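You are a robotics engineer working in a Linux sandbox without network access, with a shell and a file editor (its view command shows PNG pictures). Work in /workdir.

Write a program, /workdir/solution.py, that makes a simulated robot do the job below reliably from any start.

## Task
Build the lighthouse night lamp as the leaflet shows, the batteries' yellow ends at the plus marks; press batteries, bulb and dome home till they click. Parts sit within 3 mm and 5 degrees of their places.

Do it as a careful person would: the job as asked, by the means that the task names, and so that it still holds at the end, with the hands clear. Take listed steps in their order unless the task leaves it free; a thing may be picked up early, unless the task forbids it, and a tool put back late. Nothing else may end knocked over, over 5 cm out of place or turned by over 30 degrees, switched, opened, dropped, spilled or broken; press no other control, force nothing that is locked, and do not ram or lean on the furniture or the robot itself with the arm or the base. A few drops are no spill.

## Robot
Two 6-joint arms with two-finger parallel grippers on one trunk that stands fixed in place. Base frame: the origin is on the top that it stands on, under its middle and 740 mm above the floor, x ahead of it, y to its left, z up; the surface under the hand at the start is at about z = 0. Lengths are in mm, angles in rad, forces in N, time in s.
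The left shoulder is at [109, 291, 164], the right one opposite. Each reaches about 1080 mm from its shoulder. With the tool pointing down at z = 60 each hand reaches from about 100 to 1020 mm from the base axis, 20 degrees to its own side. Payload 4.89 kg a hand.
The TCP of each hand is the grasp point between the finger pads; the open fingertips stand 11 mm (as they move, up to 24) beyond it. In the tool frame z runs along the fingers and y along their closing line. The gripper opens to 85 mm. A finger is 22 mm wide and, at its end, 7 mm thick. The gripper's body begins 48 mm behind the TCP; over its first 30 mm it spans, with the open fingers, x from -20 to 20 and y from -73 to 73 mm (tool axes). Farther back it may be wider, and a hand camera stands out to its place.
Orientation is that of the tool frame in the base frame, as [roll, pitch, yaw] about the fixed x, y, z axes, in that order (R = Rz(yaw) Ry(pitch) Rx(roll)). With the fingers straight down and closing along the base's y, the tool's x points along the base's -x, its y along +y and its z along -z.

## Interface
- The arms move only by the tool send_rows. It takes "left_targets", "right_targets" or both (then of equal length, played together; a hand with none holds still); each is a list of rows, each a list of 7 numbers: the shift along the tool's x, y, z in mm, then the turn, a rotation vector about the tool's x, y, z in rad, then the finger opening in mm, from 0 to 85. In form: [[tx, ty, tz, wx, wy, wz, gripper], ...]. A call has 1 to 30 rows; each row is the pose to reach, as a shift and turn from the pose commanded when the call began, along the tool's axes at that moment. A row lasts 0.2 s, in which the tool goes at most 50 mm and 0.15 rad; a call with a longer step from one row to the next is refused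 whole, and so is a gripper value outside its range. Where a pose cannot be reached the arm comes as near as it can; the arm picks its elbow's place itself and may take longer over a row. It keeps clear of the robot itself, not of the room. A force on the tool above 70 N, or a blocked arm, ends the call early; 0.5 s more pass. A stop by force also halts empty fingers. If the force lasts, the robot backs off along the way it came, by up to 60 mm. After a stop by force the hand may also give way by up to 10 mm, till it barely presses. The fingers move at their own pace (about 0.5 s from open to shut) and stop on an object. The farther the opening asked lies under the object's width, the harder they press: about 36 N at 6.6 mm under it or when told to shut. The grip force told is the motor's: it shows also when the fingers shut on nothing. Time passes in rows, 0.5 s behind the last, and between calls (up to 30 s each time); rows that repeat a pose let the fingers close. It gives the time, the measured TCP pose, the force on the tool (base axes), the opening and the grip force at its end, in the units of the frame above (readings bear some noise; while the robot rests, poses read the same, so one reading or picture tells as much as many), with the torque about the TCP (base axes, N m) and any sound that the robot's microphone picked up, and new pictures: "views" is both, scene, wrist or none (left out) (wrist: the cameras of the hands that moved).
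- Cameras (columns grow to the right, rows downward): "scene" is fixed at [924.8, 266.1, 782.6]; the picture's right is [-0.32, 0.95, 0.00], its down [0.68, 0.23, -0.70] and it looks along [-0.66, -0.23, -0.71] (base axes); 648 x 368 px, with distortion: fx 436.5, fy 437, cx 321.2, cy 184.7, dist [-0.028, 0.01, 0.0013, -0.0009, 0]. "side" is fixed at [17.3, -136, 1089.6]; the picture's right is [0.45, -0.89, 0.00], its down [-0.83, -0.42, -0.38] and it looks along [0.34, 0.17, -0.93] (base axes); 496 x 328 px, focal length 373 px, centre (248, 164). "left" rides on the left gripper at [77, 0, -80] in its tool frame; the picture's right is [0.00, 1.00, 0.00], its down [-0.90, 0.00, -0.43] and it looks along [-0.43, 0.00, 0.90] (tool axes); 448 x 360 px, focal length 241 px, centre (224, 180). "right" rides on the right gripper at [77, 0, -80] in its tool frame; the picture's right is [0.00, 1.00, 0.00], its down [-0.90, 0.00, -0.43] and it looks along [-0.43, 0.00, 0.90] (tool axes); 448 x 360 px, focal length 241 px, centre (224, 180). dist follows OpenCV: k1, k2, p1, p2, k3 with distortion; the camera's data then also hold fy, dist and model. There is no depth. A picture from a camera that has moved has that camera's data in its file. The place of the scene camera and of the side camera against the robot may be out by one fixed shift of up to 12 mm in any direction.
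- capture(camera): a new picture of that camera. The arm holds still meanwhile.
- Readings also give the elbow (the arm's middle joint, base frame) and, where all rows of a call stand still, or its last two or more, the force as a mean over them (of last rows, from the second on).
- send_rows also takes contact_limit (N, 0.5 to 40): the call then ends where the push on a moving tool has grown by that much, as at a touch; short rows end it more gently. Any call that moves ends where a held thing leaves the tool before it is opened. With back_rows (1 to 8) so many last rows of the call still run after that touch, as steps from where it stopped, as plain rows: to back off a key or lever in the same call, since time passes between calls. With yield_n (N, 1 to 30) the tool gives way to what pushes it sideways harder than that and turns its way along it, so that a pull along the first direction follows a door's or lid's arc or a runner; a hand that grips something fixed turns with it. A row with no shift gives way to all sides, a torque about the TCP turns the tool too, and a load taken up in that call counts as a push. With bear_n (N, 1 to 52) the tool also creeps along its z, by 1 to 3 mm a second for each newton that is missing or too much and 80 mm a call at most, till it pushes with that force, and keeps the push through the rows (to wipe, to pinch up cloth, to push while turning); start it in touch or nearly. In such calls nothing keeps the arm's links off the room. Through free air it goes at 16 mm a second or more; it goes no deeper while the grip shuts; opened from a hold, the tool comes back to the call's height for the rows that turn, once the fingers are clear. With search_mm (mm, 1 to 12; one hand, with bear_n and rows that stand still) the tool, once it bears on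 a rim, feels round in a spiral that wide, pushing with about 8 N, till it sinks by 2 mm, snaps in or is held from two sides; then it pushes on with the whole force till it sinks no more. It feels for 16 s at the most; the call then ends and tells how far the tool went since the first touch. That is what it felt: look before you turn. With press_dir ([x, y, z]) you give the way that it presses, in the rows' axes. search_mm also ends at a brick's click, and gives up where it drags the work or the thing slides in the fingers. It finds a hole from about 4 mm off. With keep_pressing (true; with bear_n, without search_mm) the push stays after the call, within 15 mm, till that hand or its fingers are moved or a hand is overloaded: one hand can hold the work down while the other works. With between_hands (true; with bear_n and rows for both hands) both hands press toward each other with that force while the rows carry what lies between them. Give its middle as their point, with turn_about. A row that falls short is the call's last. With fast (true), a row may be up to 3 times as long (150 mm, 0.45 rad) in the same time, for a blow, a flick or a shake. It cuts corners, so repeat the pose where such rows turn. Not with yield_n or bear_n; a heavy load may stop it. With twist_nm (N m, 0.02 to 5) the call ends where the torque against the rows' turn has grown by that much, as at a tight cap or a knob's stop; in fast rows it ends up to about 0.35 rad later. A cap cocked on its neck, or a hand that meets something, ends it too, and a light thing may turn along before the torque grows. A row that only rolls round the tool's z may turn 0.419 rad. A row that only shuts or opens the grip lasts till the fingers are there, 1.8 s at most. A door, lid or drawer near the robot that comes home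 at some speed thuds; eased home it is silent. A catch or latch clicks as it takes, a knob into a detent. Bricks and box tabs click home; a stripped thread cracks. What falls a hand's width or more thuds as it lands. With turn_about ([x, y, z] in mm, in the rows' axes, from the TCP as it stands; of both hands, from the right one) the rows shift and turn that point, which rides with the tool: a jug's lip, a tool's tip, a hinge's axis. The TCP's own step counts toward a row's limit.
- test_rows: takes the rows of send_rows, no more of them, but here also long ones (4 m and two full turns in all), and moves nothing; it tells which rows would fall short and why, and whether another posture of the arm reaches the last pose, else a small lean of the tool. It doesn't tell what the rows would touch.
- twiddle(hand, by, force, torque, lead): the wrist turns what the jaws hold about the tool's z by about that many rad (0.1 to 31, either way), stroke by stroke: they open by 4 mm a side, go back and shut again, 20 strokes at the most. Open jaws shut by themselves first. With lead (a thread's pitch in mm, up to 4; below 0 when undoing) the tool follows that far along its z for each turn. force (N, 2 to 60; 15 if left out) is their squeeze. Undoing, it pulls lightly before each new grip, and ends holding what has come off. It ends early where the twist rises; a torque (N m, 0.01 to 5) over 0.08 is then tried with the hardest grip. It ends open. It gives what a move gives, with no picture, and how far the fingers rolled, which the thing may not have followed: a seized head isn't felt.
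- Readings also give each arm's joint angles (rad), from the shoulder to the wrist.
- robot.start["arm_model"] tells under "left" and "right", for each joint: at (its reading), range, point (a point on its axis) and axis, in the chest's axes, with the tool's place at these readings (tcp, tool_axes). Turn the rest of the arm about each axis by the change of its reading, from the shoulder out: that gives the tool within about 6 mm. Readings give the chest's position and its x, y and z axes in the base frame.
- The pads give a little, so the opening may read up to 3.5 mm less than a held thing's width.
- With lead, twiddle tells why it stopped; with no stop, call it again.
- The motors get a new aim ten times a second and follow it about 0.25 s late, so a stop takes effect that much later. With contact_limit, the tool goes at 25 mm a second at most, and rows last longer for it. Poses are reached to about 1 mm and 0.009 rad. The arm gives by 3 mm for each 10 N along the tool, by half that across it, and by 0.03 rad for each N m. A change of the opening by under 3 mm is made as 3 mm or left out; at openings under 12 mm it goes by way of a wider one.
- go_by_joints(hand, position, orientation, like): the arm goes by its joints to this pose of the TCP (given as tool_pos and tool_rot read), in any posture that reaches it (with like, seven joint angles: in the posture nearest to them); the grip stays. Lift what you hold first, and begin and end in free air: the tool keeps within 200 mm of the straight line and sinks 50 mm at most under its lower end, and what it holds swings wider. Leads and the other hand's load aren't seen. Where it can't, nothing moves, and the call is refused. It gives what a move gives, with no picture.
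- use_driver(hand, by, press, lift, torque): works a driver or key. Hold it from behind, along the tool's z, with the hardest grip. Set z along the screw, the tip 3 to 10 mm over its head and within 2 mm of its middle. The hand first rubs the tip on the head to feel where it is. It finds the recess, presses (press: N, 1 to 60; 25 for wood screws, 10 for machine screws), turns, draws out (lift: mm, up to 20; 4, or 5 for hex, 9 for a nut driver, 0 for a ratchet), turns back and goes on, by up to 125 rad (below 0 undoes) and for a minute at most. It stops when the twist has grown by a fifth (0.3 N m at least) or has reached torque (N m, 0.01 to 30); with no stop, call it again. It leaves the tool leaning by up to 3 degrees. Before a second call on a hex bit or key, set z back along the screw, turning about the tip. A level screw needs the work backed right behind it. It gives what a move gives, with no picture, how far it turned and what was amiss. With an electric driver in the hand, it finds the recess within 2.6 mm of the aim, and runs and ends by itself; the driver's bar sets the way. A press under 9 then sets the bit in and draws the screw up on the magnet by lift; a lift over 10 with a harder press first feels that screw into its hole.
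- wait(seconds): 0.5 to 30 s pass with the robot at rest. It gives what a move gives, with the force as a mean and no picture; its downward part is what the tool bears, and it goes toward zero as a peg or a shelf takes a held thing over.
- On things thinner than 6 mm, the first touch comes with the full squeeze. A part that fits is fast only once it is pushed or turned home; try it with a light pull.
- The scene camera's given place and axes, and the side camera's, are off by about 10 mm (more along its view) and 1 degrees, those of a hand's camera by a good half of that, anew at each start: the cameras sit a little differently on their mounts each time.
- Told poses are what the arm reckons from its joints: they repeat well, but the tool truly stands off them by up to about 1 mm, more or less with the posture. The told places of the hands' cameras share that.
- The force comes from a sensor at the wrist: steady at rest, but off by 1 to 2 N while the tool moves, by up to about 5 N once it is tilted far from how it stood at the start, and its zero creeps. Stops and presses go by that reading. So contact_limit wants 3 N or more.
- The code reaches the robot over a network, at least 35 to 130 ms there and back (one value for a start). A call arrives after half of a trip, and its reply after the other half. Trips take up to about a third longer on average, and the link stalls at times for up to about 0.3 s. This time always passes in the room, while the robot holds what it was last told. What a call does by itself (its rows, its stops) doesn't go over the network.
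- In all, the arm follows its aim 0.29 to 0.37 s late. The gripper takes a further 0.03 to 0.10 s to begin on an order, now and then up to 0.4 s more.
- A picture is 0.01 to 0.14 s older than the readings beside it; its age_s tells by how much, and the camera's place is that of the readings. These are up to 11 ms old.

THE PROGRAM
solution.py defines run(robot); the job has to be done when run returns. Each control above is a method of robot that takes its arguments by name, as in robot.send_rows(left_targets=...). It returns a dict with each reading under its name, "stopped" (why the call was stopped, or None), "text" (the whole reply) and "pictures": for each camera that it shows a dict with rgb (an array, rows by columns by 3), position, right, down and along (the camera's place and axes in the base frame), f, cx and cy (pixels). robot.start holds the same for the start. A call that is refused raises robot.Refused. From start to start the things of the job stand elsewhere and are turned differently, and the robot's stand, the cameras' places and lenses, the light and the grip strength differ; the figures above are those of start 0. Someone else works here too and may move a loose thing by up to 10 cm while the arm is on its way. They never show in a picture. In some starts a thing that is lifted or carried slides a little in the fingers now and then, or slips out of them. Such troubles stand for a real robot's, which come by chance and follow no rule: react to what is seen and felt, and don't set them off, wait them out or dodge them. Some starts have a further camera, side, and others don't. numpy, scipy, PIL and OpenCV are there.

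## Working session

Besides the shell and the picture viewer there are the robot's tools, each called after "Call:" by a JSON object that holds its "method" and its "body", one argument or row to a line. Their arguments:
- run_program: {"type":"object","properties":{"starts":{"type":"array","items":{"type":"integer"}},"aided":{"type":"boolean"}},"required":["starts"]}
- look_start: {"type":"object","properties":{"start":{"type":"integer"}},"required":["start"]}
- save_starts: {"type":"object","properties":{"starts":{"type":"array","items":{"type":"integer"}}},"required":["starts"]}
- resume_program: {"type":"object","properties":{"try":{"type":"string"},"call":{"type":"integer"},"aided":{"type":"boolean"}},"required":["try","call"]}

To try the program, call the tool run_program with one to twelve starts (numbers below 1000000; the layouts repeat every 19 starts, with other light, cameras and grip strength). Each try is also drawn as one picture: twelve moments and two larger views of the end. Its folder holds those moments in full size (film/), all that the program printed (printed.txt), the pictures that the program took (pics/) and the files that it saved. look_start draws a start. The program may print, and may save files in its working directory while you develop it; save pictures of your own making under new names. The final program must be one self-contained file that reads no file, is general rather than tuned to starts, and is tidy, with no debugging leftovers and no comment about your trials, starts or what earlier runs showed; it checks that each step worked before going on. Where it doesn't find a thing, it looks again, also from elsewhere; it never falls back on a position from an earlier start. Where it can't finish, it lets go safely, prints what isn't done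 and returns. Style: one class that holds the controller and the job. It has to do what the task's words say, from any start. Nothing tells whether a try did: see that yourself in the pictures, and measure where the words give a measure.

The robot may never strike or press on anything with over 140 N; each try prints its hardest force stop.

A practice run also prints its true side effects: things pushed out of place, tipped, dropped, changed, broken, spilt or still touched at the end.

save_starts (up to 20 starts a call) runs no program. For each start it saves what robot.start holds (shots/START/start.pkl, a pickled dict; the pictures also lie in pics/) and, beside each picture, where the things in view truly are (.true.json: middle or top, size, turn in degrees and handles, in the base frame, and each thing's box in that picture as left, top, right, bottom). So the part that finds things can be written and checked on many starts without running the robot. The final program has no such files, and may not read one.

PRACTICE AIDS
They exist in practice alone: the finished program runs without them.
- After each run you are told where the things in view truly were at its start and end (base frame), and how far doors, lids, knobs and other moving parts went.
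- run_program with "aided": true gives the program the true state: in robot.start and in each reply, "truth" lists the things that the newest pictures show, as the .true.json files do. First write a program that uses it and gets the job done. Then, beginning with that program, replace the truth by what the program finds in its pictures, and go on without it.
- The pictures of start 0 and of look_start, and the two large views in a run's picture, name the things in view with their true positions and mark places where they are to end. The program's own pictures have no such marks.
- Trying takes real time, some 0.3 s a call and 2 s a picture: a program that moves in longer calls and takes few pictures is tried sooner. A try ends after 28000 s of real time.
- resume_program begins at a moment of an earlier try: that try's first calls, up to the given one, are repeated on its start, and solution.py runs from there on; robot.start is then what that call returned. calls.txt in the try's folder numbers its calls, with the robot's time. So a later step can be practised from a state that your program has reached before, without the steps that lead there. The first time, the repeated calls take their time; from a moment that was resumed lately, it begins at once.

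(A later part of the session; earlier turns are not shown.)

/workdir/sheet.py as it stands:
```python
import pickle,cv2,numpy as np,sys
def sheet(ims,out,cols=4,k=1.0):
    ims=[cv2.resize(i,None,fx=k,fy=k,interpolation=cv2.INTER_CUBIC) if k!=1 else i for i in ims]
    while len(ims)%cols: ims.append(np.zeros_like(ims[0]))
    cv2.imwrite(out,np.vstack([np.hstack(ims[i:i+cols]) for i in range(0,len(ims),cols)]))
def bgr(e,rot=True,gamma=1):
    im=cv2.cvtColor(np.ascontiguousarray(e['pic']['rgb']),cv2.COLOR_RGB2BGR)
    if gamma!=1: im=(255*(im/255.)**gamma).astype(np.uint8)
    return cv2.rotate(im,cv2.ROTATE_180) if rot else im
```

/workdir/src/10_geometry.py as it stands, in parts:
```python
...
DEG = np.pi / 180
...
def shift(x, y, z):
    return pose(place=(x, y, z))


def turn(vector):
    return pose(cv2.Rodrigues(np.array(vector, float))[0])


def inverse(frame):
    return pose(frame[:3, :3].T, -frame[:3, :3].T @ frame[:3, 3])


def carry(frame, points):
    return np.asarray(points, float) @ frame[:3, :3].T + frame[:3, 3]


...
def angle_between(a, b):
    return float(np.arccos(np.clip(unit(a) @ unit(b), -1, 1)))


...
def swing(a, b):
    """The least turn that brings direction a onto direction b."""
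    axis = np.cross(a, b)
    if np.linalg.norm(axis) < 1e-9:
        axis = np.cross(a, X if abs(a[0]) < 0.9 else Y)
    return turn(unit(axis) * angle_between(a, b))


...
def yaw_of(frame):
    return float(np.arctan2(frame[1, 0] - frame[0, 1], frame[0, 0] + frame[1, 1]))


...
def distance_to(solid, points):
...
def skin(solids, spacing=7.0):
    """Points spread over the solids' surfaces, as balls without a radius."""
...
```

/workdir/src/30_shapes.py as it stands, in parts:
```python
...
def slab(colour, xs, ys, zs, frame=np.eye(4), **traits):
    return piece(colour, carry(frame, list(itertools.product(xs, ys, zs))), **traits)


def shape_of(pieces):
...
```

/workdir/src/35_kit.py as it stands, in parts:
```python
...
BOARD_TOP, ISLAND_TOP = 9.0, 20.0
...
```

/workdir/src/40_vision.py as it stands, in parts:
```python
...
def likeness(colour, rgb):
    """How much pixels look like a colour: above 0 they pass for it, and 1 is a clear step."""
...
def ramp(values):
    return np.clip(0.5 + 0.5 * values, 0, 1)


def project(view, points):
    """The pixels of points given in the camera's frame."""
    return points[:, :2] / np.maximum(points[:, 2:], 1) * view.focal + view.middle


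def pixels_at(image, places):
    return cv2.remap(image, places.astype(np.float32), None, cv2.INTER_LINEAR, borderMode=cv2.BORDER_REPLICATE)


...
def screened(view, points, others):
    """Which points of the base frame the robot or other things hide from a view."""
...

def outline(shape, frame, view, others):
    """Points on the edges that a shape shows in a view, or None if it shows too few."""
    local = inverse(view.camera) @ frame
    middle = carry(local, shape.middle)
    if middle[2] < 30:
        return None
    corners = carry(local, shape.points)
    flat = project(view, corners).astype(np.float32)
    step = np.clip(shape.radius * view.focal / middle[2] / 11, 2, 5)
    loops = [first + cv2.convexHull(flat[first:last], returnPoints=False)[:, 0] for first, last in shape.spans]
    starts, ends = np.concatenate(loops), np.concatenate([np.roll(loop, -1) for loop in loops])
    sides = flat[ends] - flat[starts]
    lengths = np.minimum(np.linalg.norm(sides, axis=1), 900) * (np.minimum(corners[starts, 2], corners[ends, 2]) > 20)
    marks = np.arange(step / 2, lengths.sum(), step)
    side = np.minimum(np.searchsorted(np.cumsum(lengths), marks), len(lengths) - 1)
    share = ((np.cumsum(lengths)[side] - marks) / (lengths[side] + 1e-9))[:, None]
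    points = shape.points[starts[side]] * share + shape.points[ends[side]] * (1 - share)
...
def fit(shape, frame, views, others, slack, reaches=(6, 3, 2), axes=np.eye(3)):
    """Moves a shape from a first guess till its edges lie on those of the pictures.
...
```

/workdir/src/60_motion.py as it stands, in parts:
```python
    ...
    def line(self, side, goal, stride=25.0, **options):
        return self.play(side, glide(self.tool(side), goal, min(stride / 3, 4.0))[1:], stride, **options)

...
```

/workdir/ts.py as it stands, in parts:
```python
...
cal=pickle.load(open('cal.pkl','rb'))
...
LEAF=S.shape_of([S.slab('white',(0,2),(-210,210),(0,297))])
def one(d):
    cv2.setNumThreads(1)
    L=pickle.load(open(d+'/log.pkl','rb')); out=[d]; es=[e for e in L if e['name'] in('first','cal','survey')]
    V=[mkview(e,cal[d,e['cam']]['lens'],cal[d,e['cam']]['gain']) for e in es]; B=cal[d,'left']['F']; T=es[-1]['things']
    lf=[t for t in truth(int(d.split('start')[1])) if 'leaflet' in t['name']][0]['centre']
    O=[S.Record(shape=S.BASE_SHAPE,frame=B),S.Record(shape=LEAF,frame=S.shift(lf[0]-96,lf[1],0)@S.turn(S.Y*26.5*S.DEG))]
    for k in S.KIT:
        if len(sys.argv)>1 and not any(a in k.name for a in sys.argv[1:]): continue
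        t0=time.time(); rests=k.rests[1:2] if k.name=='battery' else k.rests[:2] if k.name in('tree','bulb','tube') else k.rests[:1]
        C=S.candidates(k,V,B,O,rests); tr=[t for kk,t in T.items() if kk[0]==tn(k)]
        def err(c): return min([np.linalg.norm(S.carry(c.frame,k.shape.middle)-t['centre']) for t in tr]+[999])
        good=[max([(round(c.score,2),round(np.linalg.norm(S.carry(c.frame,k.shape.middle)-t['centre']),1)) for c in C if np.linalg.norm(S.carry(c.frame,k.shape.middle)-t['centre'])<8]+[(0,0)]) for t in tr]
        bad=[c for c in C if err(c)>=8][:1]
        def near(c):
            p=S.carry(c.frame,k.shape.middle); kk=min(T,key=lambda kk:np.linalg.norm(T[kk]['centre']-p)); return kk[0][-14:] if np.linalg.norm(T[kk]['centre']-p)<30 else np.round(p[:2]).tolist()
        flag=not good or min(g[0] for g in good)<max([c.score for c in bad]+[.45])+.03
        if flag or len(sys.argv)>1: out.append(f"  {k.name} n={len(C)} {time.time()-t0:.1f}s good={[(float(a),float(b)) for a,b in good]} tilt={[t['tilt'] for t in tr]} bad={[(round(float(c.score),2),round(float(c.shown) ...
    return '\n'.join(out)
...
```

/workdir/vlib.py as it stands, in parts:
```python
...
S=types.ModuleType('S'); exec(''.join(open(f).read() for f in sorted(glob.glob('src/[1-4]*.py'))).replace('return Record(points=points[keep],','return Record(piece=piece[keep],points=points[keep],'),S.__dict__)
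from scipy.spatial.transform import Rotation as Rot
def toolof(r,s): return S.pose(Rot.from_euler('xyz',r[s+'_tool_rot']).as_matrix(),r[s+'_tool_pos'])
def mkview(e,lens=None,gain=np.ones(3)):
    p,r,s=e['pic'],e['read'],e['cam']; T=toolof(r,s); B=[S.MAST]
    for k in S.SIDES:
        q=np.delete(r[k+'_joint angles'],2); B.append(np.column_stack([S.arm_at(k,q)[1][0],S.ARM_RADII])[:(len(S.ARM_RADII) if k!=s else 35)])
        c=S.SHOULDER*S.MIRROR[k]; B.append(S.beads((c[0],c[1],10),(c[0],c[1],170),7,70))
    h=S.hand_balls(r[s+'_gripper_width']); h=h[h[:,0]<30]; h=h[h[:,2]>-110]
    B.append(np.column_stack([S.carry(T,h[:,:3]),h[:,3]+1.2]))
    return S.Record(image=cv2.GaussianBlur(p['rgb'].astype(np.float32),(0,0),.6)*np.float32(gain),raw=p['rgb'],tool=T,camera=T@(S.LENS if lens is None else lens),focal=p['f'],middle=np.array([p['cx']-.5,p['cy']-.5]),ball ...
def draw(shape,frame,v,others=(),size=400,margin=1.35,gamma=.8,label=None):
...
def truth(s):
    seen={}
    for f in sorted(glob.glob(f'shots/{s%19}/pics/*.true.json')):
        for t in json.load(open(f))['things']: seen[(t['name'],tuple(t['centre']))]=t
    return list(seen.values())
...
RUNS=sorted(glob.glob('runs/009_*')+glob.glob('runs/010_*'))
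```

View /workdir/v/a.png

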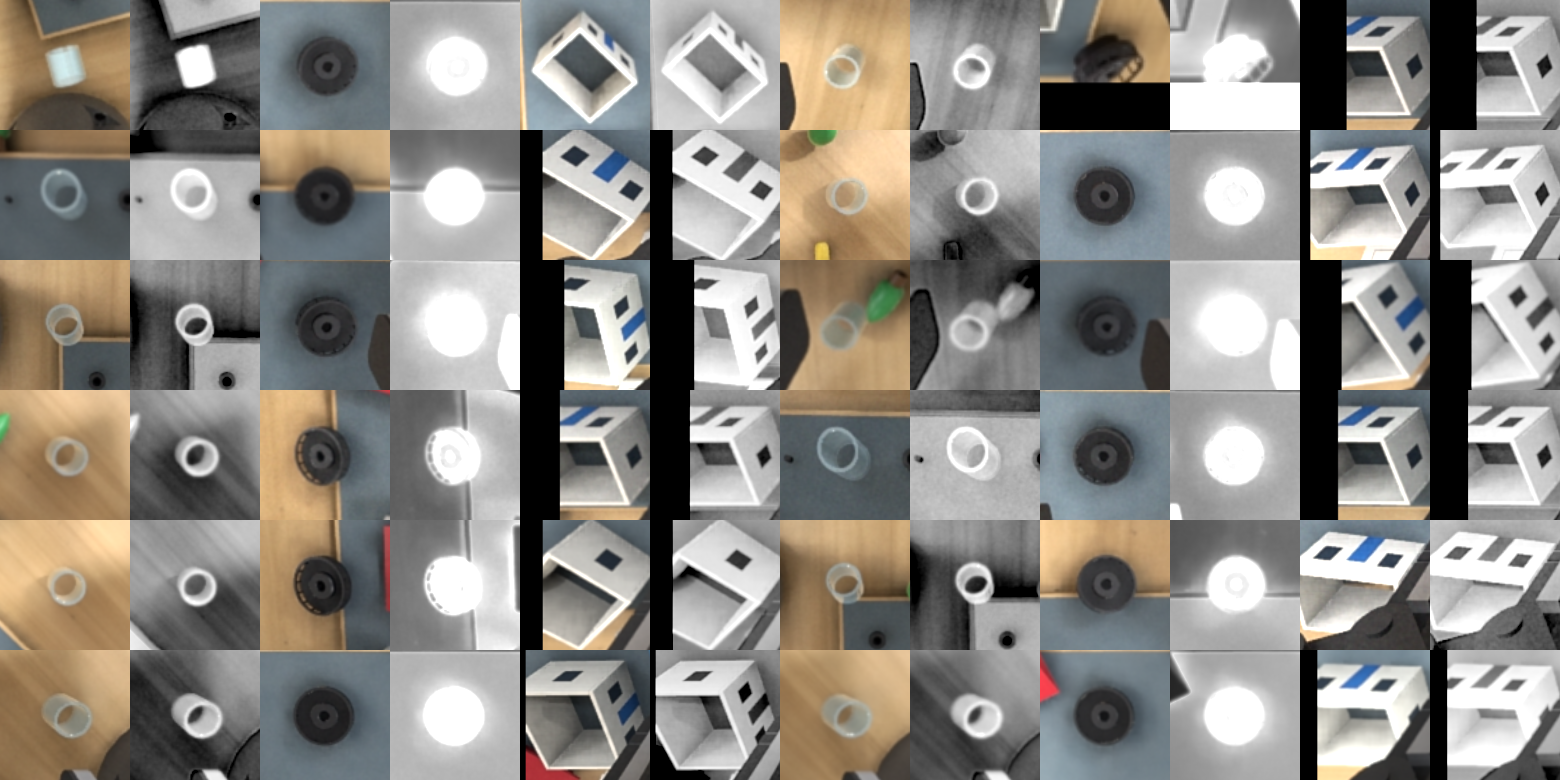

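```bash
cd /workdir && cat > src/45_search.py <<'EOF'


# ---------------------------------------------------------------------------- finding things

WORK_LOW, WORK_HIGH = np.array([-20.0, -640.0]), np.array([640.0, 640.0])


def ground(base, points):
    """The height of the table, the board or the base under points."""
    x, y = np.moveaxis(np.abs(carry(inverse(base), points)[..., :2]), -1, 0)
    return BOARD_TOP * ((x < 390) & (y < 140)) + 6.4 * ((x < 125) & (y < 85)) + 13.6 * ((x < 106) & (y < 72))


def free_pixels(view, others):
    """1 where a picture shows neither the robot nor a known thing."""
    mask, into = np.ones(view.image.shape[:2], np.uint8), inverse(view.camera)
    balls = carry(into, view.balls[:, :3])
    for pixel, depth, radius in zip(project(view, balls), balls[:, 2], view.balls[:, 3]):
        if depth > 1.5 * radius:
            cv2.circle(mask, np.clip(pixel, -9999, 9999).astype(int).tolist(), int(radius * view.focal / depth), 0, -1)
    for other in others:
        corners = carry(into @ other.frame, other.shape.points)
        for first, last in other.shape.spans:
            if corners[first:last, 2].max() > 1:
                loop = cv2.convexHull(np.clip(project(view, corners[first:last]), -9999, 9999).astype(np.int32))
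                cv2.fillConvexPoly(mask, loop, 0)
    return cv2.erode(mask, np.ones((5, 5)))


def spots(kind, view, base, others, low=WORK_LOW, high=WORK_HIGH):
    """Places where a view shows a patch of a kind's colour and about its size, as (strength, place)."""
    cell, girth = 3.0, np.median(kind.size)
    grid = np.stack(np.meshgrid(np.arange(low[0], high[0], cell), np.arange(low[1], high[1], cell), [0.0]), -1)[:, :, 0]
    grid[..., 2] = (min(girth, kind.size[2]) + BOARD_TOP) / 2
    seen = carry(inverse(view.camera), grid)
    places = project(view, seen.reshape(-1, 3)).reshape(*grid.shape[:2], 2)
    inside = np.all((places > 0) & (places < view.image.shape[1::-1]), axis=-1) & (seen[..., 2] > 40)
    like = likeness(kind.colour, pixels_at(cv2.blur(view.image, (2, 2)), places)).astype(np.float32)
    around = cv2.morphologyEx(cv2.GaussianBlur(like, (0, 0), 1), cv2.MORPH_OPEN, np.ones((int(2 * girth / cell + 5),) * 2))
    patches = np.clip(like - around - 0.5, 0, 3) * ramp(like) * inside * pixels_at(free_pixels(view, others), places)
    response = cv2.GaussianBlur(patches, (0, 0), 0.38 * girth / cell)
    peaks = (response == cv2.dilate(response, np.ones((int(0.6 * girth / cell + 2),) * 2))) & (response > 0.3) & inside
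    return list(zip(response[peaks] * np.minimum(1, 420 / seen[peaks][:, 2]), grid[peaks]))


def showing(views, point, radius, others, most=3):
    """The views that show most of a ball, and from nearest."""
    probes, ranked = point + radius * np.array([0 * X, X, -X, Y, -Y, Z / 2]), []
    for view in views:
        seen = carry(inverse(view.camera), probes)
        pixels = project(view, seen)
        good = (seen[:, 2] > 40) & np.all((pixels > 4) & (pixels < np.array(view.image.shape[1::-1]) - 4), axis=1)
        share = np.mean(good & ~screened(view, probes, others)) if good.any() else 0
        if share >= 0.5:
            ranked.append((np.linalg.norm(seen[0]) / share ** 2, view))
    ranked.sort(key=lambda entry: entry[0])
    return [view for cost, view in ranked[:most] if cost < 1.8 * ranked[0][0]]


def scale_of(view, point):
    """How many pixels a mm spans at a point."""
    return view.focal / max(carry(inverse(view.camera), point)[2], 40)


def slope_field(view, colour, blur):
    """For each pixel, the direction in which a picture grows more like a colour."""
    if (colour, blur) not in view.fields:
        like = cv2.GaussianBlur(likeness(colour, view.image).astype(np.float32), (0, 0), 0.8 * blur)
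        slope = np.dstack(np.gradient(like)[::-1]) * blur
        near = ramp(cv2.dilate(like, np.ones((4 * blur + 1,) * 2)) + 0.5)
        view.fields[colour, blur] = slope * (near / np.sqrt((slope ** 2).sum(-1) + 0.1))[..., None]
    return view.fields[colour, blur]


def sweep(shape, frame, views, spread):
    """Slides a shape over the level to where its edges suit the pictures best: (merit, pose)."""
    scales = [scale_of(view, carry(frame, shape.middle)) for view in views]
    steps = np.linspace(-spread, spread, 2 * int(spread * min(max(scales), 0.9) / 2) + 3)
    moves = np.array([(x, y, 0) for x in steps for y in steps])
    merits = np.zeros(len(moves))
    for view, scale in zip(views, scales):
        edges = outline(shape, frame, view, [], 6)
        for colour in set(edges.inner) - {"grey", "brown"} if edges else ():
            chosen = (edges.inner == colour) & (edges.outer != colour)
            if chosen.any():
                seen = carry(inverse(view.camera) @ frame, edges.points[chosen]) + (moves @ view.camera[:3, :3])[:, None]
                places = project(view, seen.reshape(-1, 3)).reshape(len(moves), -1, 2)
                slopes = pixels_at(slope_field(view, colour, int(scale / 0.9 + 0.6) or 1), places)
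                inward = -edges.normals[chosen] * edges.weights[chosen, None] * edges.share / edges.weights.sum()
                merits += np.einsum("mpk,pk->m", slopes, inward)
    return merits.max(), shift(*moves[merits.argmax()]) @ frame


def guesses(kind, point, base, rests):
    """Poses in which a part may lie about a point: at rest on the level, or leaning off the board's edge."""
    local, size = carry(inverse(base), point), kind.size.max()
    beyond = np.abs(local[:2]) - (390, 140)
    levels = set(ground(base, point + 12 * np.array([X, -X, Y, -Y])))
    edges = np.flatnonzero((beyond > -12) & (beyond < 0.6 * size) & (beyond[::-1] < 15))
    for rest in rests:
        upright = abs(rest[2, 2]) > 0.99
        span = 360 if not upright else 360 / kind.folds if kind.folds else 1
        for angle in np.arange(0, span, 12 if size > 70 else 18):
            lying = turn(Z * angle * DEG) @ rest
            yield from (shift(point[0], point[1], level) @ lying for level in levels)
            for k, lean in itertools.product(edges, (0.22,) if size > 45 else (0.25, 0.5)):
                axis, height = np.cross(Z, base[:3, k] * np.sign(local[k])), carry(rest, kind.centre)[2]
                yield shift(point[0], point[1], height + 5) @ turn(axis * lean) @ shift(0, 0, -height) @ lying


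def spot_fit(kind, point, views, base, others, rests, spread):
    """The best pose of a part near a point."""
    swept = sorted((sweep(kind.shape, guess, views[:2], spread) for guess in guesses(kind, point, base, rests)),
                   key=lambda entry: -entry[0])
    wide = 5 * max(0.8, scale_of(views[0], point))
    return max((fit(kind.shape, frame, views, others, [4, 4, 1.5, 0.07, 0.07, 0.2], (wide, 0.6 * wide, 2, 2))
                for _, frame in swept[:4]), key=lambda found: found.score)


def candidates(kind, views, base, others, rests, wanted, **region):
    """Poses in which the views may show parts of some kind, the best first."""
    size, found, tried = kind.size.max(), [], []
    for _, point in sorted((s for view in views for s in spots(kind, view, base, others, **region)), key=lambda s: -s[0]):
        sure = [carry(f.frame, kind.centre) for f in found if f.score > 0.62 and f.shown > 0.9]
        if len(sure) >= wanted or len(tried) >= 14:
            break
        chosen = showing(views, point, 0.4 * size, others)
        if chosen and all(np.linalg.norm((point - other)[:2]) > 4 + 0.2 * size for other in tried + sure):
            tried.append(point)
            found.append(spot_fit(kind, point, chosen, base, others, rests, 8 + 0.25 * size))
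            found = [f for f in found if not any(g.score > f.score and overlap(kind, f.frame, kind, g.frame) for g in found)]
    return sorted(found, key=lambda f: -f.score)


def overlap(kind, frame, other, other_frame):
    """Whether two parts could not both be where they are thought to be."""
    inner = carry(inverse(other_frame) @ frame, np.vstack([kind.centre, (kind.centre + kind.skin[::7, :3]) / 2]))
    return min(distance_to(solid, inner).min() for solid in other.solids) < 0
EOF
python3 - <<'EOF'
s=open('/workdir/src/40_vision.py').read()
s=s.replace('def outline(shape, frame, view, others):','def outline(shape, frame, view, others, fineness=11):').replace('step = np.clip(shape.radius * view.focal / middle[2] / 11, 2, 5)','step = np.clip(shape.radius * view.focal / middle[2], 22, 55) / fineness')
open('/workdir/src/40_vision.py','w').write(s)
s=open('/workdir/vlib.py').read()
s=s.replace("side=s,name=e['name'])","side=s,name=e['name'],fields={})")
open('/workdir/vlib.py','w').write(s)
s=open('/workdir/ts.py').read()
s=s.replace("C=S.candidates(k,V,B,O,rests);","C=S.candidates(k,V,B,O,rests,len(k.places)); O+=[S.Record(shape=k.shape,frame=c.frame) for c in C[:len(k.places)] if c.score>.55];")
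open('/workdir/ts.py','w').write(s)
EOF
OMP_NUM_THREADS=1 OPENBLAS_NUM_THREADS=1 timeout 570 python3 ts.py
```

```text
runs/009_start11
  house n=10 2.8s good=[(0.0, 0.0)] tilt=[0] bad=[(0.25, 2.5, [355.0, -156.0])]
  second widest ring n=8 2.3s good=[(0.0, 0.0)] tilt=[17] bad=[(0.15, 2.6, [442.0, -135.0])]
  narrowest ring n=10 2.3s good=[(0.0, 0.0)] tilt=[0] bad=[(0.17, 3.0, [433.0, -143.0])]
  tube n=14 2.1s good=[(0.0, 0.0)] tilt=[90] bad=[(0.28, 3.0, [405.0, -354.0])]
runs/009_start2
  house n=11 3.0s good=[(0.0, 0.0)] tilt=[0] bad=[(0.27, 0.7, [-21.0, 98.0])]
  narrowest ring n=8 2.7s good=[(0.0, 0.0)] tilt=[0] bad=[(0.28, 3.0, 'keeper house')]
  tube n=11 2.7s good=[(0.0, 0.0)] tilt=[0] bad=[(0.32, 3.0, [440.0, -317.0])]
runs/010_start1
  house n=9 3.1s good=[(0.0, 0.0)] tilt=[0] bad=[(0.42, 2.9, 'keeper house')]
  second widest ring n=9 2.4s good=[(0.0, 0.0)] tilt=[0] bad=[(0.24, 2.7, 'keeper house')]
  narrowest ring n=12 2.3s good=[(0.0, 0.0)] tilt=[0] bad=[(0.4, 2.6, 'est tower ring')]
  tube n=11 2.3s good=[(0.0, 0.0)] tilt=[0] bad=[(0.29, 3.0, [452.0, -218.0])]
runs/010_start10
  house n=9 2.8s good=[(0.0, 0.0)] tilt=[0] bad=[(0.23, 3.0, [363.0, -271.0])]
  second widest ring n=10 2.5s good=[(0.0, 0.0)] tilt=[0] bad=[(0.14, 2.4, [361.0, 263.0])]
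  narrowest ring n=12 2.0s good=[(0.0, 0.0)] tilt=[0] bad=[(0.19, 1.0, [648.0, -298.0])]
  tube n=12 2.1s good=[(0.0, 0.0)] tilt=[0] bad=[(0.35, 2.0, [377.0, -449.0])]
runs/010_start12
  second widest ring n=9 2.4s good=[(0.0, 0.0)] tilt=[15] bad=[(0.17, 0.7, [-30.0, -254.0])]
  narrowest ring n=10 2.2s good=[(0.0, 0.0)] tilt=[0] bad=[(0.18, 0.8, [-34.0, -250.0])]
  tube n=13 2.1s good=[(0.0, 0.0)] tilt=[20] bad=[(0.27, 2.4, [214.0, -338.0])]
runs/010_start16
  narrowest ring n=12 2.3s good=[(0.0, 0.0)] tilt=[0] bad=[(0.13, 3.0, [222.0, -238.0])]
  bulb n=1 0.3s good=[(0.47, 4.0)] tilt=[114] bad=[]
  tube n=10 2.0s good=[(0.0, 0.0)] tilt=[0] bad=[(0.21, 3.0, [216.0, -309.0])]
runs/010_start18
  house n=12 2.7s good=[(0.0, 0.0)] tilt=[0] bad=[(0.27, 1.0, [425.0, 194.0])]
  second widest ring n=11 2.3s good=[(0.0, 0.0)] tilt=[0] bad=[(0.22, 2.1, [352.0, -268.0])]
  narrowest ring n=10 2.1s good=[(0.0, 0.0)] tilt=[0] bad=[(0.18, 1.0, [650.0, -267.0])]
  gallery n=9 0.8s good=[(0.46, 2.4)] tilt=[22] bad=[(0.22, 3.0, [418.0, -255.0])]
  tube n=12 2.2s good=[(0.0, 0.0)] tilt=[0] bad=[(0.31, 2.5, [436.0, -288.0])]
runs/010_start3
  house n=9 2.7s good=[(0.0, 0.0)] tilt=[0] bad=[(0.28, 2.0, [172.0, 22.0])]
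  second widest ring n=10 2.4s good=[(0.0, 0.0)] tilt=[0] bad=[(0.23, 3.0, [444.0, -246.0])]
  narrowest ring n=11 2.2s good=[(0.0, 0.0)] tilt=[0] bad=[(0.22, 3.0, [449.0, -284.0])]
  tube n=10 2.1s good=[(0.0, 0.0)] tilt=[0] bad=[(0.31, 2.4, 'est tower ring')]
runs/010_start4
  house n=11 2.9s good=[(0.0, 0.0)] tilt=[0] bad=[(0.33, 2.1, [372.0, -233.0])]
  second widest ring n=12 2.3s good=[(0.0, 0.0)] tilt=[14] bad=[(0.18, 2.7, [400.0, -312.0])]
  narrowest ring n=11 2.2s good=[(0.0, 0.0)] tilt=[0] bad=[(0.21, 2.9, [467.0, -300.0])]
  tube n=13 2.6s good=[(0.0, 0.0)] tilt=[0] bad=[(0.28, 2.8, 'est tower ring')]
runs/010_start5
  house n=12 2.8s good=[(0.0, 0.0)] tilt=[0] bad=[(0.34, 2.5, 'keeper house')]
  narrowest ring n=13 2.1s good=[(0.0, 0.0)] tilt=[0] bad=[(0.26, 2.8, [465.0, -204.0])]
  tube n=12 2.4s good=[(0.0, 0.0)] tilt=[20] bad=[(0.33, 2.0, 'est tower ring')]
runs/010_start6
  house n=9 2.7s good=[(0.0, 0.0)] tilt=[0] bad=[(0.25, 2.9, [229.0, -234.0])]
  second widest ring n=8 2.3s good=[(0.0, 0.0)] tilt=[0] bad=[(0.21, 3.0, [397.0, -297.0])]
  second narrowest ring n=1 0.2s good=[(0.0, 0.0)] tilt=[0] bad=[(0.79, 1.0, 'est tower ring')]
  narrowest ring n=13 2.1s good=[(0.0, 0.0)] tilt=[0] bad=[(0.18, 1.0, [651.0, -285.0])]
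  tube n=12 2.2s good=[(0.0, 0.0)] tilt=[0] bad=[(0.27, 1.0, [653.0, -279.0])]
runs/010_start7
  house n=10 2.8s good=[(0.0, 0.0)] tilt=[0] bad=[(0.24, 2.7, [433.0, -348.0])]
  second widest ring n=11 2.3s good=[(0.0, 0.0)] tilt=[0] bad=[(0.16, 1.0, [646.0, -279.0])]
  narrowest ring n=12 2.1s good=[(0.0, 0.0)] tilt=[0] bad=[(0.22, 3.0, 'keeper house')]
  tube n=11 2.2s good=[(0.0, 0.0)] tilt=[0] bad=[(0.16, 2.0, [429.0, 219.0])]
71.78055381774902
```

```bash
cd /workdir && python3 - <<'EOF'
s=open('/workdir/src/45_search.py').read()
a=s.index('def free_pixels'); b=s.index('def showing')
s=s[:a]+'''def covered(view, things):
    """Which pixels of a picture some things cover."""
    mask = np.zeros(view.image.shape[:2], np.uint8)
    for thing in things:
        corners = carry(inverse(view.camera) @ thing.frame, thing.shape.points)
        for first, last in thing.shape.spans:
            ahead = corners[first:last][corners[first:last, 2] > 5]
            if len(ahead) > 2:
                cv2.fillConvexPoly(mask, cv2.convexHull(np.clip(project(view, ahead), -9999, 9999).astype(np.int32)), 1)
    return mask


def spots(kind, view, base, others, low=WORK_LOW, high=WORK_HIGH):
    """Places where a view shows a patch of a kind's colour and about its size, as (strength, place)."""
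    hidden, balls = covered(view, others), carry(inverse(view.camera), view.balls[:, :3])
    for pixel, depth, radius in zip(project(view, balls), balls[:, 2], view.balls[:, 3]):
        if depth > 1.5 * radius:
            cv2.circle(hidden, np.clip(pixel, -9999, 9999).astype(int).tolist(), int(radius * view.focal / depth), 1, -1)
    free, board = cv2.dilate(hidden, np.ones((5, 5))) == 0, covered(view, [Record(shape=BOARD_SHAPE, frame=base)]) > 0
    like = likeness(kind.colour, cv2.blur(view.image, (2, 2))).astype(np.float32)
    usual = np.zeros_like(like)
    for top in (board, ~board):
        usual[top] = np.median(like[top & free]) if (top & free).any() else 0
    patches = np.clip(like - cv2.dilate(usual, np.ones((5, 5))) - 1, 0, 4) * ramp(like) * free
    cell, girth = 3.0, np.median(kind.size)
    grid = np.stack(np.meshgrid(np.arange(low[0], high[0], cell), np.arange(low[1], high[1], cell), [0.0]), -1)[:, :, 0]
    grid[..., 2] = (min(girth, kind.size[2]) + BOARD_TOP) / 2
    seen = carry(inverse(view.camera), grid)
    places = project(view, seen.reshape(-1, 3)).reshape(*grid.shape[:2], 2)
    inside = np.all((places > 0) & (places < view.image.shape[1::-1]), axis=-1) & (seen[..., 2] > 40)
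    patches = pixels_at(patches, places) * inside
    patches -= cv2.morphologyEx(patches, cv2.MORPH_OPEN, np.ones((int(1.6 * girth / cell + 4),) * 2))
    response = cv2.GaussianBlur(patches, (0, 0), 0.38 * girth / cell)
    peaks = (response == cv2.dilate(response, np.ones((int(0.6 * girth / cell + 2),) * 2))) & (response > 0.25) & inside
    return list(zip(response[peaks] * np.minimum(1, 420 / seen[peaks][:, 2]), grid[peaks]))


'''+s[b:]
open('/workdir/src/45_search.py','w').write(s)
s=open('/workdir/src/35_kit.py').read()
s+='''BOARD_SHAPE = shape_of([slab("grey", (x, x + 65), (y, y + 70), (-1, 0)) for x in range(-390, 390, 65) for y in range(-140, 140, 70)])
LEAFLET_SHAPE = shape_of([slab("white", (0, 2), (y, y + 70), (z, z + 74.25)) for y in range(-210, 210, 70) for z in np.arange(4) * 74.25])
'''
open('/workdir/src/35_kit.py','w').write(s)
EOF
sed -i 's/^LEAF=.*/LEAF=S.LEAFLET_SHAPE/' ts.py
OMP_NUM_THREADS=1 OPENBLAS_NUM_THREADS=1 timeout 570 python3 ts.py
```

```text
runs/009_start11
runs/009_start2
runs/010_start1
  tube n=14 2.1s good=[(0.0, 0.0)] tilt=[0] bad=[(0.43, 0.5, [324.0, -601.0])]
runs/010_start10
runs/010_start12
runs/010_start16
  bulb n=1 0.4s good=[(0.47, 4.0)] tilt=[114] bad=[]
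runs/010_start18
runs/010_start3
  tube n=12 2.1s good=[(0.0, 0.0)] tilt=[0] bad=[(0.31, 0.9, [654.0, -229.0])]
runs/010_start4
runs/010_start5
runs/010_start6
  second narrowest ring n=1 0.3s good=[(0.0, 0.0)] tilt=[0] bad=[(0.79, 1.0, 'est tower ring')]
runs/010_start7
38.427029848098755
```

```bash
cd /workdir && cat > tmp.py <<'EOF'
from vlib import *
from ts import tn,cal,LEAF
ims=[]
for d in ('runs/010_start1',):
    L=pickle.load(open(d+'/log.pkl','rb')); es=[e for e in L if e['name'] in('first','cal','survey')]
    V=[mkview(e,cal[d,e['cam']]['lens'],cal[d,e['cam']]['gain']) for e in es]; B=cal[d,'left']['F']
    lf=[t for t in truth(int(d.split('start')[1])) if 'leaflet' in t['name']][0]['centre']
    O=[S.Record(shape=S.BASE_SHAPE,frame=B),S.Record(shape=LEAF,frame=S.shift(lf[0]-96,lf[1],0)@S.turn(S.Y*26.5*S.DEG))]
    for k in S.KIT[:10]:
        rests=k.rests[1:2] if k.name=='battery' else k.rests[:2] if k.name in('tree','bulb','tube') else k.rests[:1]
        C=S.candidates(k,V,B,O,rests,len(k.places)); O+=[S.Record(shape=k.shape,frame=c.frame) for c in C[:len(k.places)] if c.score>.55]
    k=S.KIT[10]
    for v in V:
        if v.name=='cal': continue
        im=np.clip(v.image[...,::-1]*(1-.5*S.covered(v,O))[...,None],0,255).astype(np.uint8).copy()
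        for s,p in S.spots(k,v,B,O):
            q=S.project(v,S.carry(S.inverse(v.camera),p)[None])[0].astype(int).tolist(); cv2.circle(im,q,8,(0,0,255)); cv2.putText(im,f'{s:.1f}',(q[0]-8,q[1]-10),0,.45,(0,255,255))
        ims.append(im)
sheet(ims,'v/a.png',4)
EOF
python3 tmp.py
```

```text
(no output)
```

View /workdir/v/a.png

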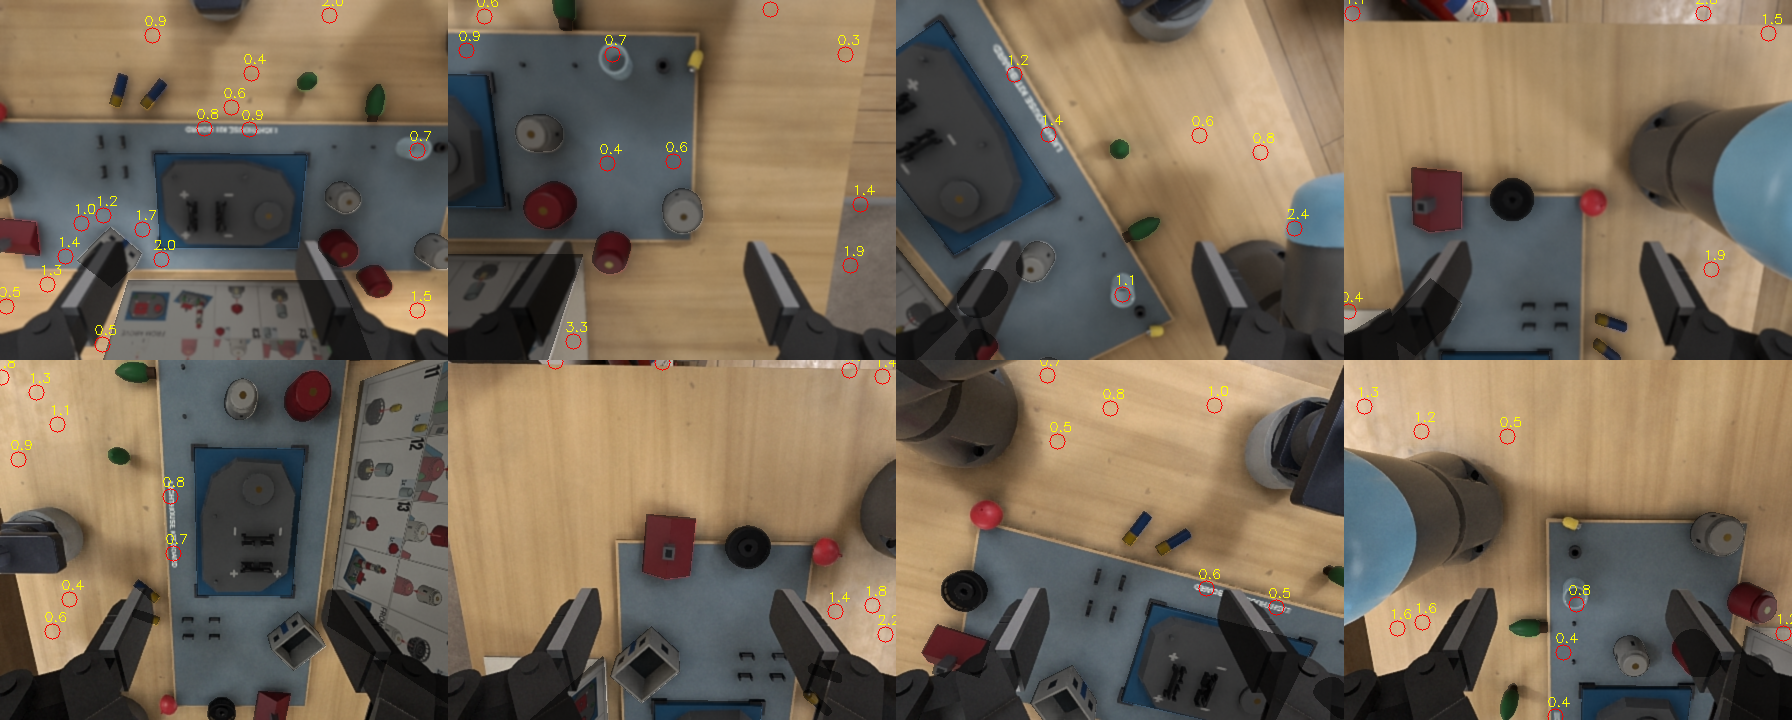

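```bash
cd /workdir && sed -i 's/len(tried) >= 14/len(tried) >= 45/' src/45_search.py && cat >> src/45_search.py <<'EOF'


def settle(kind, frame, views, base, others, spread=3.0):
    """Fits a part that lies loose; if it may be at rest on the level, it is taken to be so (rest tells how)."""
    wide = max(3.0, 1.5 * spread * scale_of(views[0], frame[:3, 3]))
    free = fit(kind.shape, frame, views, others, [spread, spread, 2, 0.15, 0.15, 0.2], (wide, 0.6 * wide, 3, 2, 2))
    middle = carry(free.frame, kind.centre)
    level = ground(base, middle)
    free.rest = None
    for number, rest in enumerate(kind.rests):
        if kind.folds in (0, 4) and number:
            spun = free.frame @ turn(Z * (np.arctan2(*free.frame[2, 1::-1]) - np.arctan2(*rest[2, 1::-1]))) \
                if abs(rest[2, 2]) < 0.99 else free.frame
        else:
            spun = max((free.frame @ turn(Z * np.pi * k) for k in range(1 + (kind.folds == 2))), key=lambda f: f[2, :3] @ rest[2, :3])
        height = level + carry(rest, kind.centre)[2]
        if angle_between(spun[2, :3], rest[2, :3]) < 8 * DEG and abs(middle[2] - height) < 4:
            flat = shift(middle[0], middle[1], height) @ swing(spun[:3, :3] @ rest[2, :3], Z) @ shift(*-middle) @ spun
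            found = fit(kind.shape, flat, views, others, [3, 3, 1e-3, 1e-4, 1e-4, 0.2], (3, 2, 2))
            if found.score > free.score - 0.07:
                found.rest = number
                return found
    return free


def find_base(views, lens):
    """The base's pose from the plate's blue, or None."""
    points = []
    for view in views:
        rows, columns = np.nonzero(cv2.erode(np.uint8(likeness("blue", view.image) > 2.2), np.ones((2, 2))))
        rays = np.column_stack([(np.column_stack([columns, rows]) - view.middle) / view.focal, np.ones(len(rows))])
        rays = rays @ view.camera[:3, :3].T
        points.append(view.camera[:3, 3] + rays * ((BOARD_TOP + 6.4 - view.camera[2, 3]) / np.minimum(rays[:, 2:], -0.1)))
    cells = np.histogram2d(*np.vstack(points)[:, 1::-1].T, [np.arange(a, b, 4.0) for a, b in zip(WORK_LOW[::-1], WORK_HIGH[::-1])])[0]
    best = (0, None)
    for yaw in np.arange(0, 180, 4) * DEG:
        stencil = np.stack(np.meshgrid(*[np.arange(-160, 161, 4.0)] * 2, [0]), -1)[:, :, 0] @ turn(Z * yaw)[:3, :3]
        plate = (np.abs(stencil[..., 0]) < 125) & (np.abs(stencil[..., 1]) < 85)
        land = (np.abs(stencil[..., 0]) < 95) & (np.abs(stencil[..., 1]) < 62)
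        merits = cv2.filter2D(np.float32(cells > 0), -1, np.float32(plate * 1.3 - land * 2.0 - 0.3), borderType=cv2.BORDER_CONSTANT)
        row, column = np.unravel_index(merits.argmax(), merits.shape)
        if merits.max() > best[0]:
            best = (merits.max(), shift(*(WORK_LOW + 4.0 * np.array([column, row]) + 2), BOARD_TOP) @ turn(Z * yaw))
    if best[0] < 120:
        return None
    found = [fit(BASE_SHAPE, best[1] @ turn(Z * flip), views, [], [15, 15, 12, 0.03, 0.03, 0.06], (12, 8, 5, 3, 2))
             for flip in (0, np.pi)]
    frame = max(found, key=lambda f: f.score).frame
    print(round(best[0]), [round(f.score, 2) for f in found]) #DEV
    return shift(frame[0, 3], frame[1, 3], BOARD_TOP) @ turn(Z * yaw_of(frame))


def find_leaflet(views, base):
    """The pose of the leaflet, which stands behind the board and leans back."""
    guess = base @ shift(0, 169, -BOARD_TOP) @ turn(Z * np.pi / 2) @ turn(Y * 26.5 * DEG)
    sheet = shape_of([slab("white", (0, 2), (-210, 210), (0, 297))])
    tried = [fit(sheet, shift(*base[:3, 0] * aside) @ guess, views, [], [12, 25, 0.1, 0.003, 0.003, 0.04], (14, 9, 5, 3, 2))
             for aside in range(-75, 76, 25)]
    return max(tried, key=lambda found: found.score)
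EOF
cat > tb.py <<'EOF'
from vlib import *
import time
cal=pickle.load(open('cal.pkl','rb'))
for d in RUNS:
    L=pickle.load(open(d+'/log.pkl','rb')); es=[e for e in L if e['name'] in('first','cal','survey')]
    t0=time.time()
    for side in S.SIDES:
        F=S.find_base([mkview(e) for e in es if e['name']=='first' and e['cam']==side],None)
        print('   ',None if F is None else (np.round((F-cal[d,side]['F'])[:2,3],1),round(np.degrees(S.yaw_of(F))+90,1)))
    V=[mkview(e,cal[d,e['cam']]['lens'],cal[d,e['cam']]['gain']) for e in es]
    lf=[t for t in truth(int(d.split('start')[1])) if 'leaflet' in t['name']][0]
    r=S.find_leaflet(V,cal[d,'left']['F']); print(d,round(r.score,2),round(r.shown,1),np.round(r.frame[:2,3]-lf['centre'][:2],1),lf['centre'],lf['yaw'],round(np.degrees(S.yaw_of(r.frame)),1),round(time.time()-t0,1))
EOF
python3 tb.py | paste - - - - - | sed 's/np.float64//g; s/array//g; s/  */ /g'; OMP_NUM_THREADS=1 OPENBLAS_NUM_THREADS=1 timeout 570 python3 ts.py
```

```text
574 [(0.42), (0.86)]	 (([-3.6, -9.2]), (-1.0))	483 [(0.4), (0.82)]	 (([ 0.8, -11.6]), (-0.0))	runs/009_start11 0.84 2.3 [-94.5 -1.4] [597.0, 15.0, 133.0] -89.0 0.5 0.9
496 [(0.41), (0.88)]	 (([5.9, 2.2]), (0.5))	473 [(0.41), (0.86)]	 (([-7.4, 2.2]), (-0.2))	runs/009_start2 0.82 2.6 [-94.7 -1.9] [591.0, -70.0, 133.0] -89.0 0.7 0.9
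498 [(0.38), (0.75)]	 (([ 9.5, -8.5]), (-0.7))	582 [(0.41), (0.84)]	 (([ 6.4, -2.7]), (-0.5))	runs/010_start1 0.81 2.5 [-94.8 -0. ] [597.0, 33.0, 133.0] -91.0 -0.7 0.9
491 [(0.4), (0.85)]	 (([-1.5, 5.8]), (0.7))	531 [(0.38), (0.78)]	 (([-2.2, -3. ]), (0.1))	runs/010_start10 0.81 2.7 [-94.2 0.2] [596.0, -98.0, 133.0] -90.0 -0.1 0.9
492 [(0.41), (0.84)]	 (([ 3.9, -3. ]), (0.3))	540 [(0.42), (0.85)]	 (([4.2, 7.8]), (-0.6))	runs/010_start12 0.73 2.6 [-94. 0.3] [591.0, -3.0, 133.0] -90.0 -0.2 0.9
502 [(0.39), (0.74)]	 (([ 6.7, -6.2]), (-0.0))	459 [(0.39), (0.76)]	 (([-6.8, 7.2]), (0.2))	runs/010_start16 0.73 2.3 [-94.7 -0.3] [592.0, 24.0, 133.0] -89.0 1.1 0.9
458 [(0.38), (0.76)]	 (([-3.2, -7.8]), (0.2))	459 [(0.39), (0.79)]	 (([4.4, 0.4]), (0.2))	runs/010_start18 0.72 2.3 [-94.7 0.7] [600.0, -80.0, 133.0] -90.0 -0.2 0.8
515 [(0.42), (0.85)]	 (([ 2.9, -1.8]), (-0.8))	510 [(0.41), (0.82)]	 (([-3.4, 1. ]), (0.6))	runs/010_start3 0.84 2.4 [-93.9 1.8] [600.0, -30.0, 133.0] -90.0 -0.0 0.9
463 [(0.37), (0.82)]	 (([-2.3, 5.2]), (-0.2))	547 [(0.41), (0.81)]	 (([-6.5, 2.4]), (-0.4))	runs/010_start4 0.83 2.3 [-94.2 1. ] [600.0, -80.0, 133.0] -90.0 -0.2 0.9
540 [(0.42), (0.81)]	 (([-0.9, 5.6]), (0.5))	533 [(0.39), (0.82)]	 (([-3.8, -4.3]), (0.2))	runs/010_start5 0.81 2.4 [-94.4 1.3] [600.0, 20.0, 133.0] -90.0 -0.0 0.9
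488 [(0.38), (0.85)]	 (([1.1, 2.5]), (-0.2))	439 [(0.39), (0.77)]	 (([0.9, 3.3]), (-0.4))	runs/010_start6 0.81 2.1 [-94.7 0.8] [600.0, -80.0, 133.0] -90.0 -0.2 0.9
430 [(0.37), (0.8)]	 (([-2.7, 1.3]), (0.2))	509 [(0.38), (0.77)]	 (([ 1.2, -6.9]), (0.1))	runs/010_start7 0.74 2.6 [-94.2 -0.9] [596.0, -81.0, 133.0] -89.0 1.0 0.9
runs/009_start11
runs/009_start2
runs/010_start1
runs/010_start10
runs/010_start12
runs/010_start16
  bulb n=1 0.4s good=[(0.47, 4.0)] tilt=[114] bad=[]
runs/010_start18
runs/010_start3
  tube n=37 6.6s good=[(0.0, 0.0)] tilt=[0] bad=[(0.34, 0.8, [521.0, -231.0])]
runs/010_start4
runs/010_start5
runs/010_start6
  second narrowest ring n=1 0.2s good=[(0.0, 0.0)] tilt=[0] bad=[(0.79, 1.0, 'est tower ring')]
runs/010_start7
42.62686777114868
```

```bash
cd /workdir && df -h . | tail -1; du -sh runs; python3 - <<'EOF'
import pickle,glob
for f in sorted(glob.glob('shots/*/start.pkl'))[:19]:
    s=pickle.load(open(f,'rb'))
    print(f[6:8],[(k,round(p['f']),'dist' in p) for k,p in s['pictures'].items() if k in('left','right')],[round(x) for x in s['left_tool_pos']+s['right_tool_pos']],end=' | ')
print(s.keys()); print(s['pictures']['left'].keys())
EOF
head -c 1500 runs/008_start1/calls.txt; grep -rh "sound\|hear\|microphone" runs/*/printed.txt | head -3
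```

```text
/dev/vda        252G  2.0G   80G   3% /
541M	runs
0/ [('right', 241, False), ('left', 241, False)] [535, 456, 265, 542, -140, 357] | 1/ [('right', 241, False), ('left', 241, False)] [644, 446, 298, 547, -123, 334] | 10 [('right', 241, False), ('left', 241, False)] [519, 213, 323, 494, -266, 251] | 11 [('right', 241, False), ('left', 241, False)] [527, 324, 257, 653, -282, 272] | 12 [('right', 241, False), ('left', 241, False)] [625, 354, 336, 551, -108, 319] | 13 [('right', 241, False), ('left', 241, False)] [678, 438, 261, 534, -170, 355] | 14 [('right', 241, False), ('left', 241, False)] [498, 355, 265, 474, -24, 293] | 15 [('right', 241, False), ('left', 241, False)] [523, 204, 316, 587, -160, 288] | 16 [('right', 241, False), ('left', 241, False)] [577, 469, 344, 552, -98, 299] | 17 [('right', 241, False), ('left', 241, False)] [513, 226, 334, 575, -163, 340] | 18 [('right', 241, False), ('left', 241, False)] [536, 165, 332, 528, -275, 299] | 2/ [('right', 241, False), ('left', 241, False)] [533, 174, 256, 506, -242, 255] | 3/ [('right', 241, False), ('left', 241, False)] [664, 367, 294, 548, -283, 259] | 4/ [('right', 241, False), ('left', 241, False)] [615, 264, 253, 533, -175, 350] | 5/ [('right', 241, False), ('left', 241, False)] [645, 486, 274, 556, -70, 338] | 6/ [('right', 241, False), ('left', 241, False)] [539, 157, 336, 567, -291, 315] | 7/ [('right', 241, False), ('left', 241, False)] [560, 39, 263, 506, -396, 322] | 8/ [('right', 241, False), ('left', 241, False)] [553, 92, 280, 575, -456, 289] | 9/ [('right', 241, False), ('left', 241, False)] [556, 244, 312, 640, -408, 284] | dict_keys(['stopped', 'text', 'clock', 'left_tool_pos', 'left_tool_rot', 'left_ft_force', 'left_moment', 'left_gripper_width', 'left_grasp_force', 'left_joint angles',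 'left_elbow', 'right_tool_pos', 'right_tool_rot', 'right_ft_force', 'right_moment', 'right_gripper_width', 'right_grasp_force', 'right_joint angles', 'right_elbow', 'chest position', 'chest axes', 'pictures', 'arm_model'])
dict_keys(['position', 'right', 'down', 'along', 'f', 'cx', 'cy', 'age_s', 'rgb'])
1 4.3 s send_rows
2 6.7 s send_rows
3 6.8 s test_rows
4 6.9 s test_rows
5 6.9 s test_rows
6 7.0 s test_rows
7 7.0 s test_rows
8 7.1 s test_rows
9 7.2 s test_rows
10 7.2 s test_rows
11 7.3 s test_rows
12 7.4 s test_rows
13 7.4 s test_rows
14 7.5 s test_rows
15 7.6 s test_rows
16 7.6 s test_rows
17 7.7 s test_rows
18 7.8 s test_rows
19 7.8 s test_rows
20 7.9 s test_rows
21 8.0 s test_rows
22 8.0 s test_rows
23 8.1 s test_rows
24 8.2 s test_rows
25 8.2 s test_rows
26 8.3 s test_rows
27 8.3 s test_rows
28 8.4 s test_rows
29 8.5 s test_rows
30 8.5 s test_rows
31 8.6 s test_rows
32 8.7 s test_rows
33 8.7 s test_rows
34 8.8 s test_rows
35 8.8 s test_rows
36 8.9 s test_rows
37 9.0 s test_rows
38 9.0 s test_rows
39 9.1 s test_rows
40 9.1 s test_rows
41 9.2 s test_rows
42 9.3 s test_rows
43 9.3 s test_rows
44 9.4 s test_rows
45 9.4 s test_rows
46 9.5 s test_rows
47 9.6 s test_rows
48 9.6 s test_rows
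49 9.7 s test_rows
50 9.8 s test_rows
51 9.8 s test_rows
52 9.9 s test_rows
53 10.0 s test_rows
54 10.0 s test_rows
55 10.1 s test_rows
56 10.1 s test_rows
57 10.2 s test_rows
58 10.3 s test_rows
59 10.3 s test_rows
60 10.4 s test_rows
61 10.5 s test_rows
62 10.5 s test_rows
63 10.6 s test_rows
64 10.6 s test_rows
65 10.7 s test_rows
66 10.8 s test_rows
67 10.8 s test_rows
68 10.9 s test_rows
69 11.0 s test_rows
70 11.0 s test_rows
71 11.1 s test_rows
72 11.1 s test_rows
73 11.2 s test_rows
74 11.3 s test_rows
75 11.3 s test_rows
76 11.4 s test_rows
77 11.5 s test_rows
78 11.5 s test_rows
7
```

```bash
cd /workdir && cat > tmp.py <<'EOF'
from vlib import *
cal=pickle.load(open('cal.pkl','rb'))
ims=[]
for d in ('runs/010_start5','runs/010_start7','runs/010_start1','runs/010_start3'):
    L=pickle.load(open(d+'/log.pkl','rb'))
    V=[mkview(e,cal[d,e['cam']]['lens'],cal[d,e['cam']]['gain']) for e in L]; B=cal[d,'left']['F']
    for tgt in ((190,-80,8),):
      p=S.carry(B,tgt)
      for v in S.showing(V,p,40,[],2):
        g=np.stack(np.meshgrid(np.arange(140,250,.25),np.arange(-25,-135,-.25),[8]),-1)[:,:,0]
        q=S.project(v,S.carry(S.inverse(v.camera)@B,g.reshape(-1,3))).reshape(*g.shape[:2],2)
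        im=np.clip(255*(S.pixels_at(v.image,q)[...,::-1]/255)**.7,0,255).astype(np.uint8).copy()
        for x in range(140,250,10): cv2.line(im,((x-140)*4,0),((x-140)*4,8),(0,255,255)); cv2.putText(im,str(x),((x-140)*4-10,20),0,.33,(0,255,255))
        for y in range(-30,-135,-10): cv2.line(im,(0,(-25-y)*4),(8,(-25-y)*4),(0,255,255)); cv2.putText(im,str(y),(9,(-25-y)*4+3),0,.33,(0,255,255))
        cv2.putText(im,d[9:]+str(np.round(S.carry(S.inverse(B),v.camera[:3,3]))),(60,430),0,.45,(0,255,255))
        ims.append(im)
sheet(ims,'v/a.png',4)
EOF
python3 tmp.py
```

```text
(no output)
```

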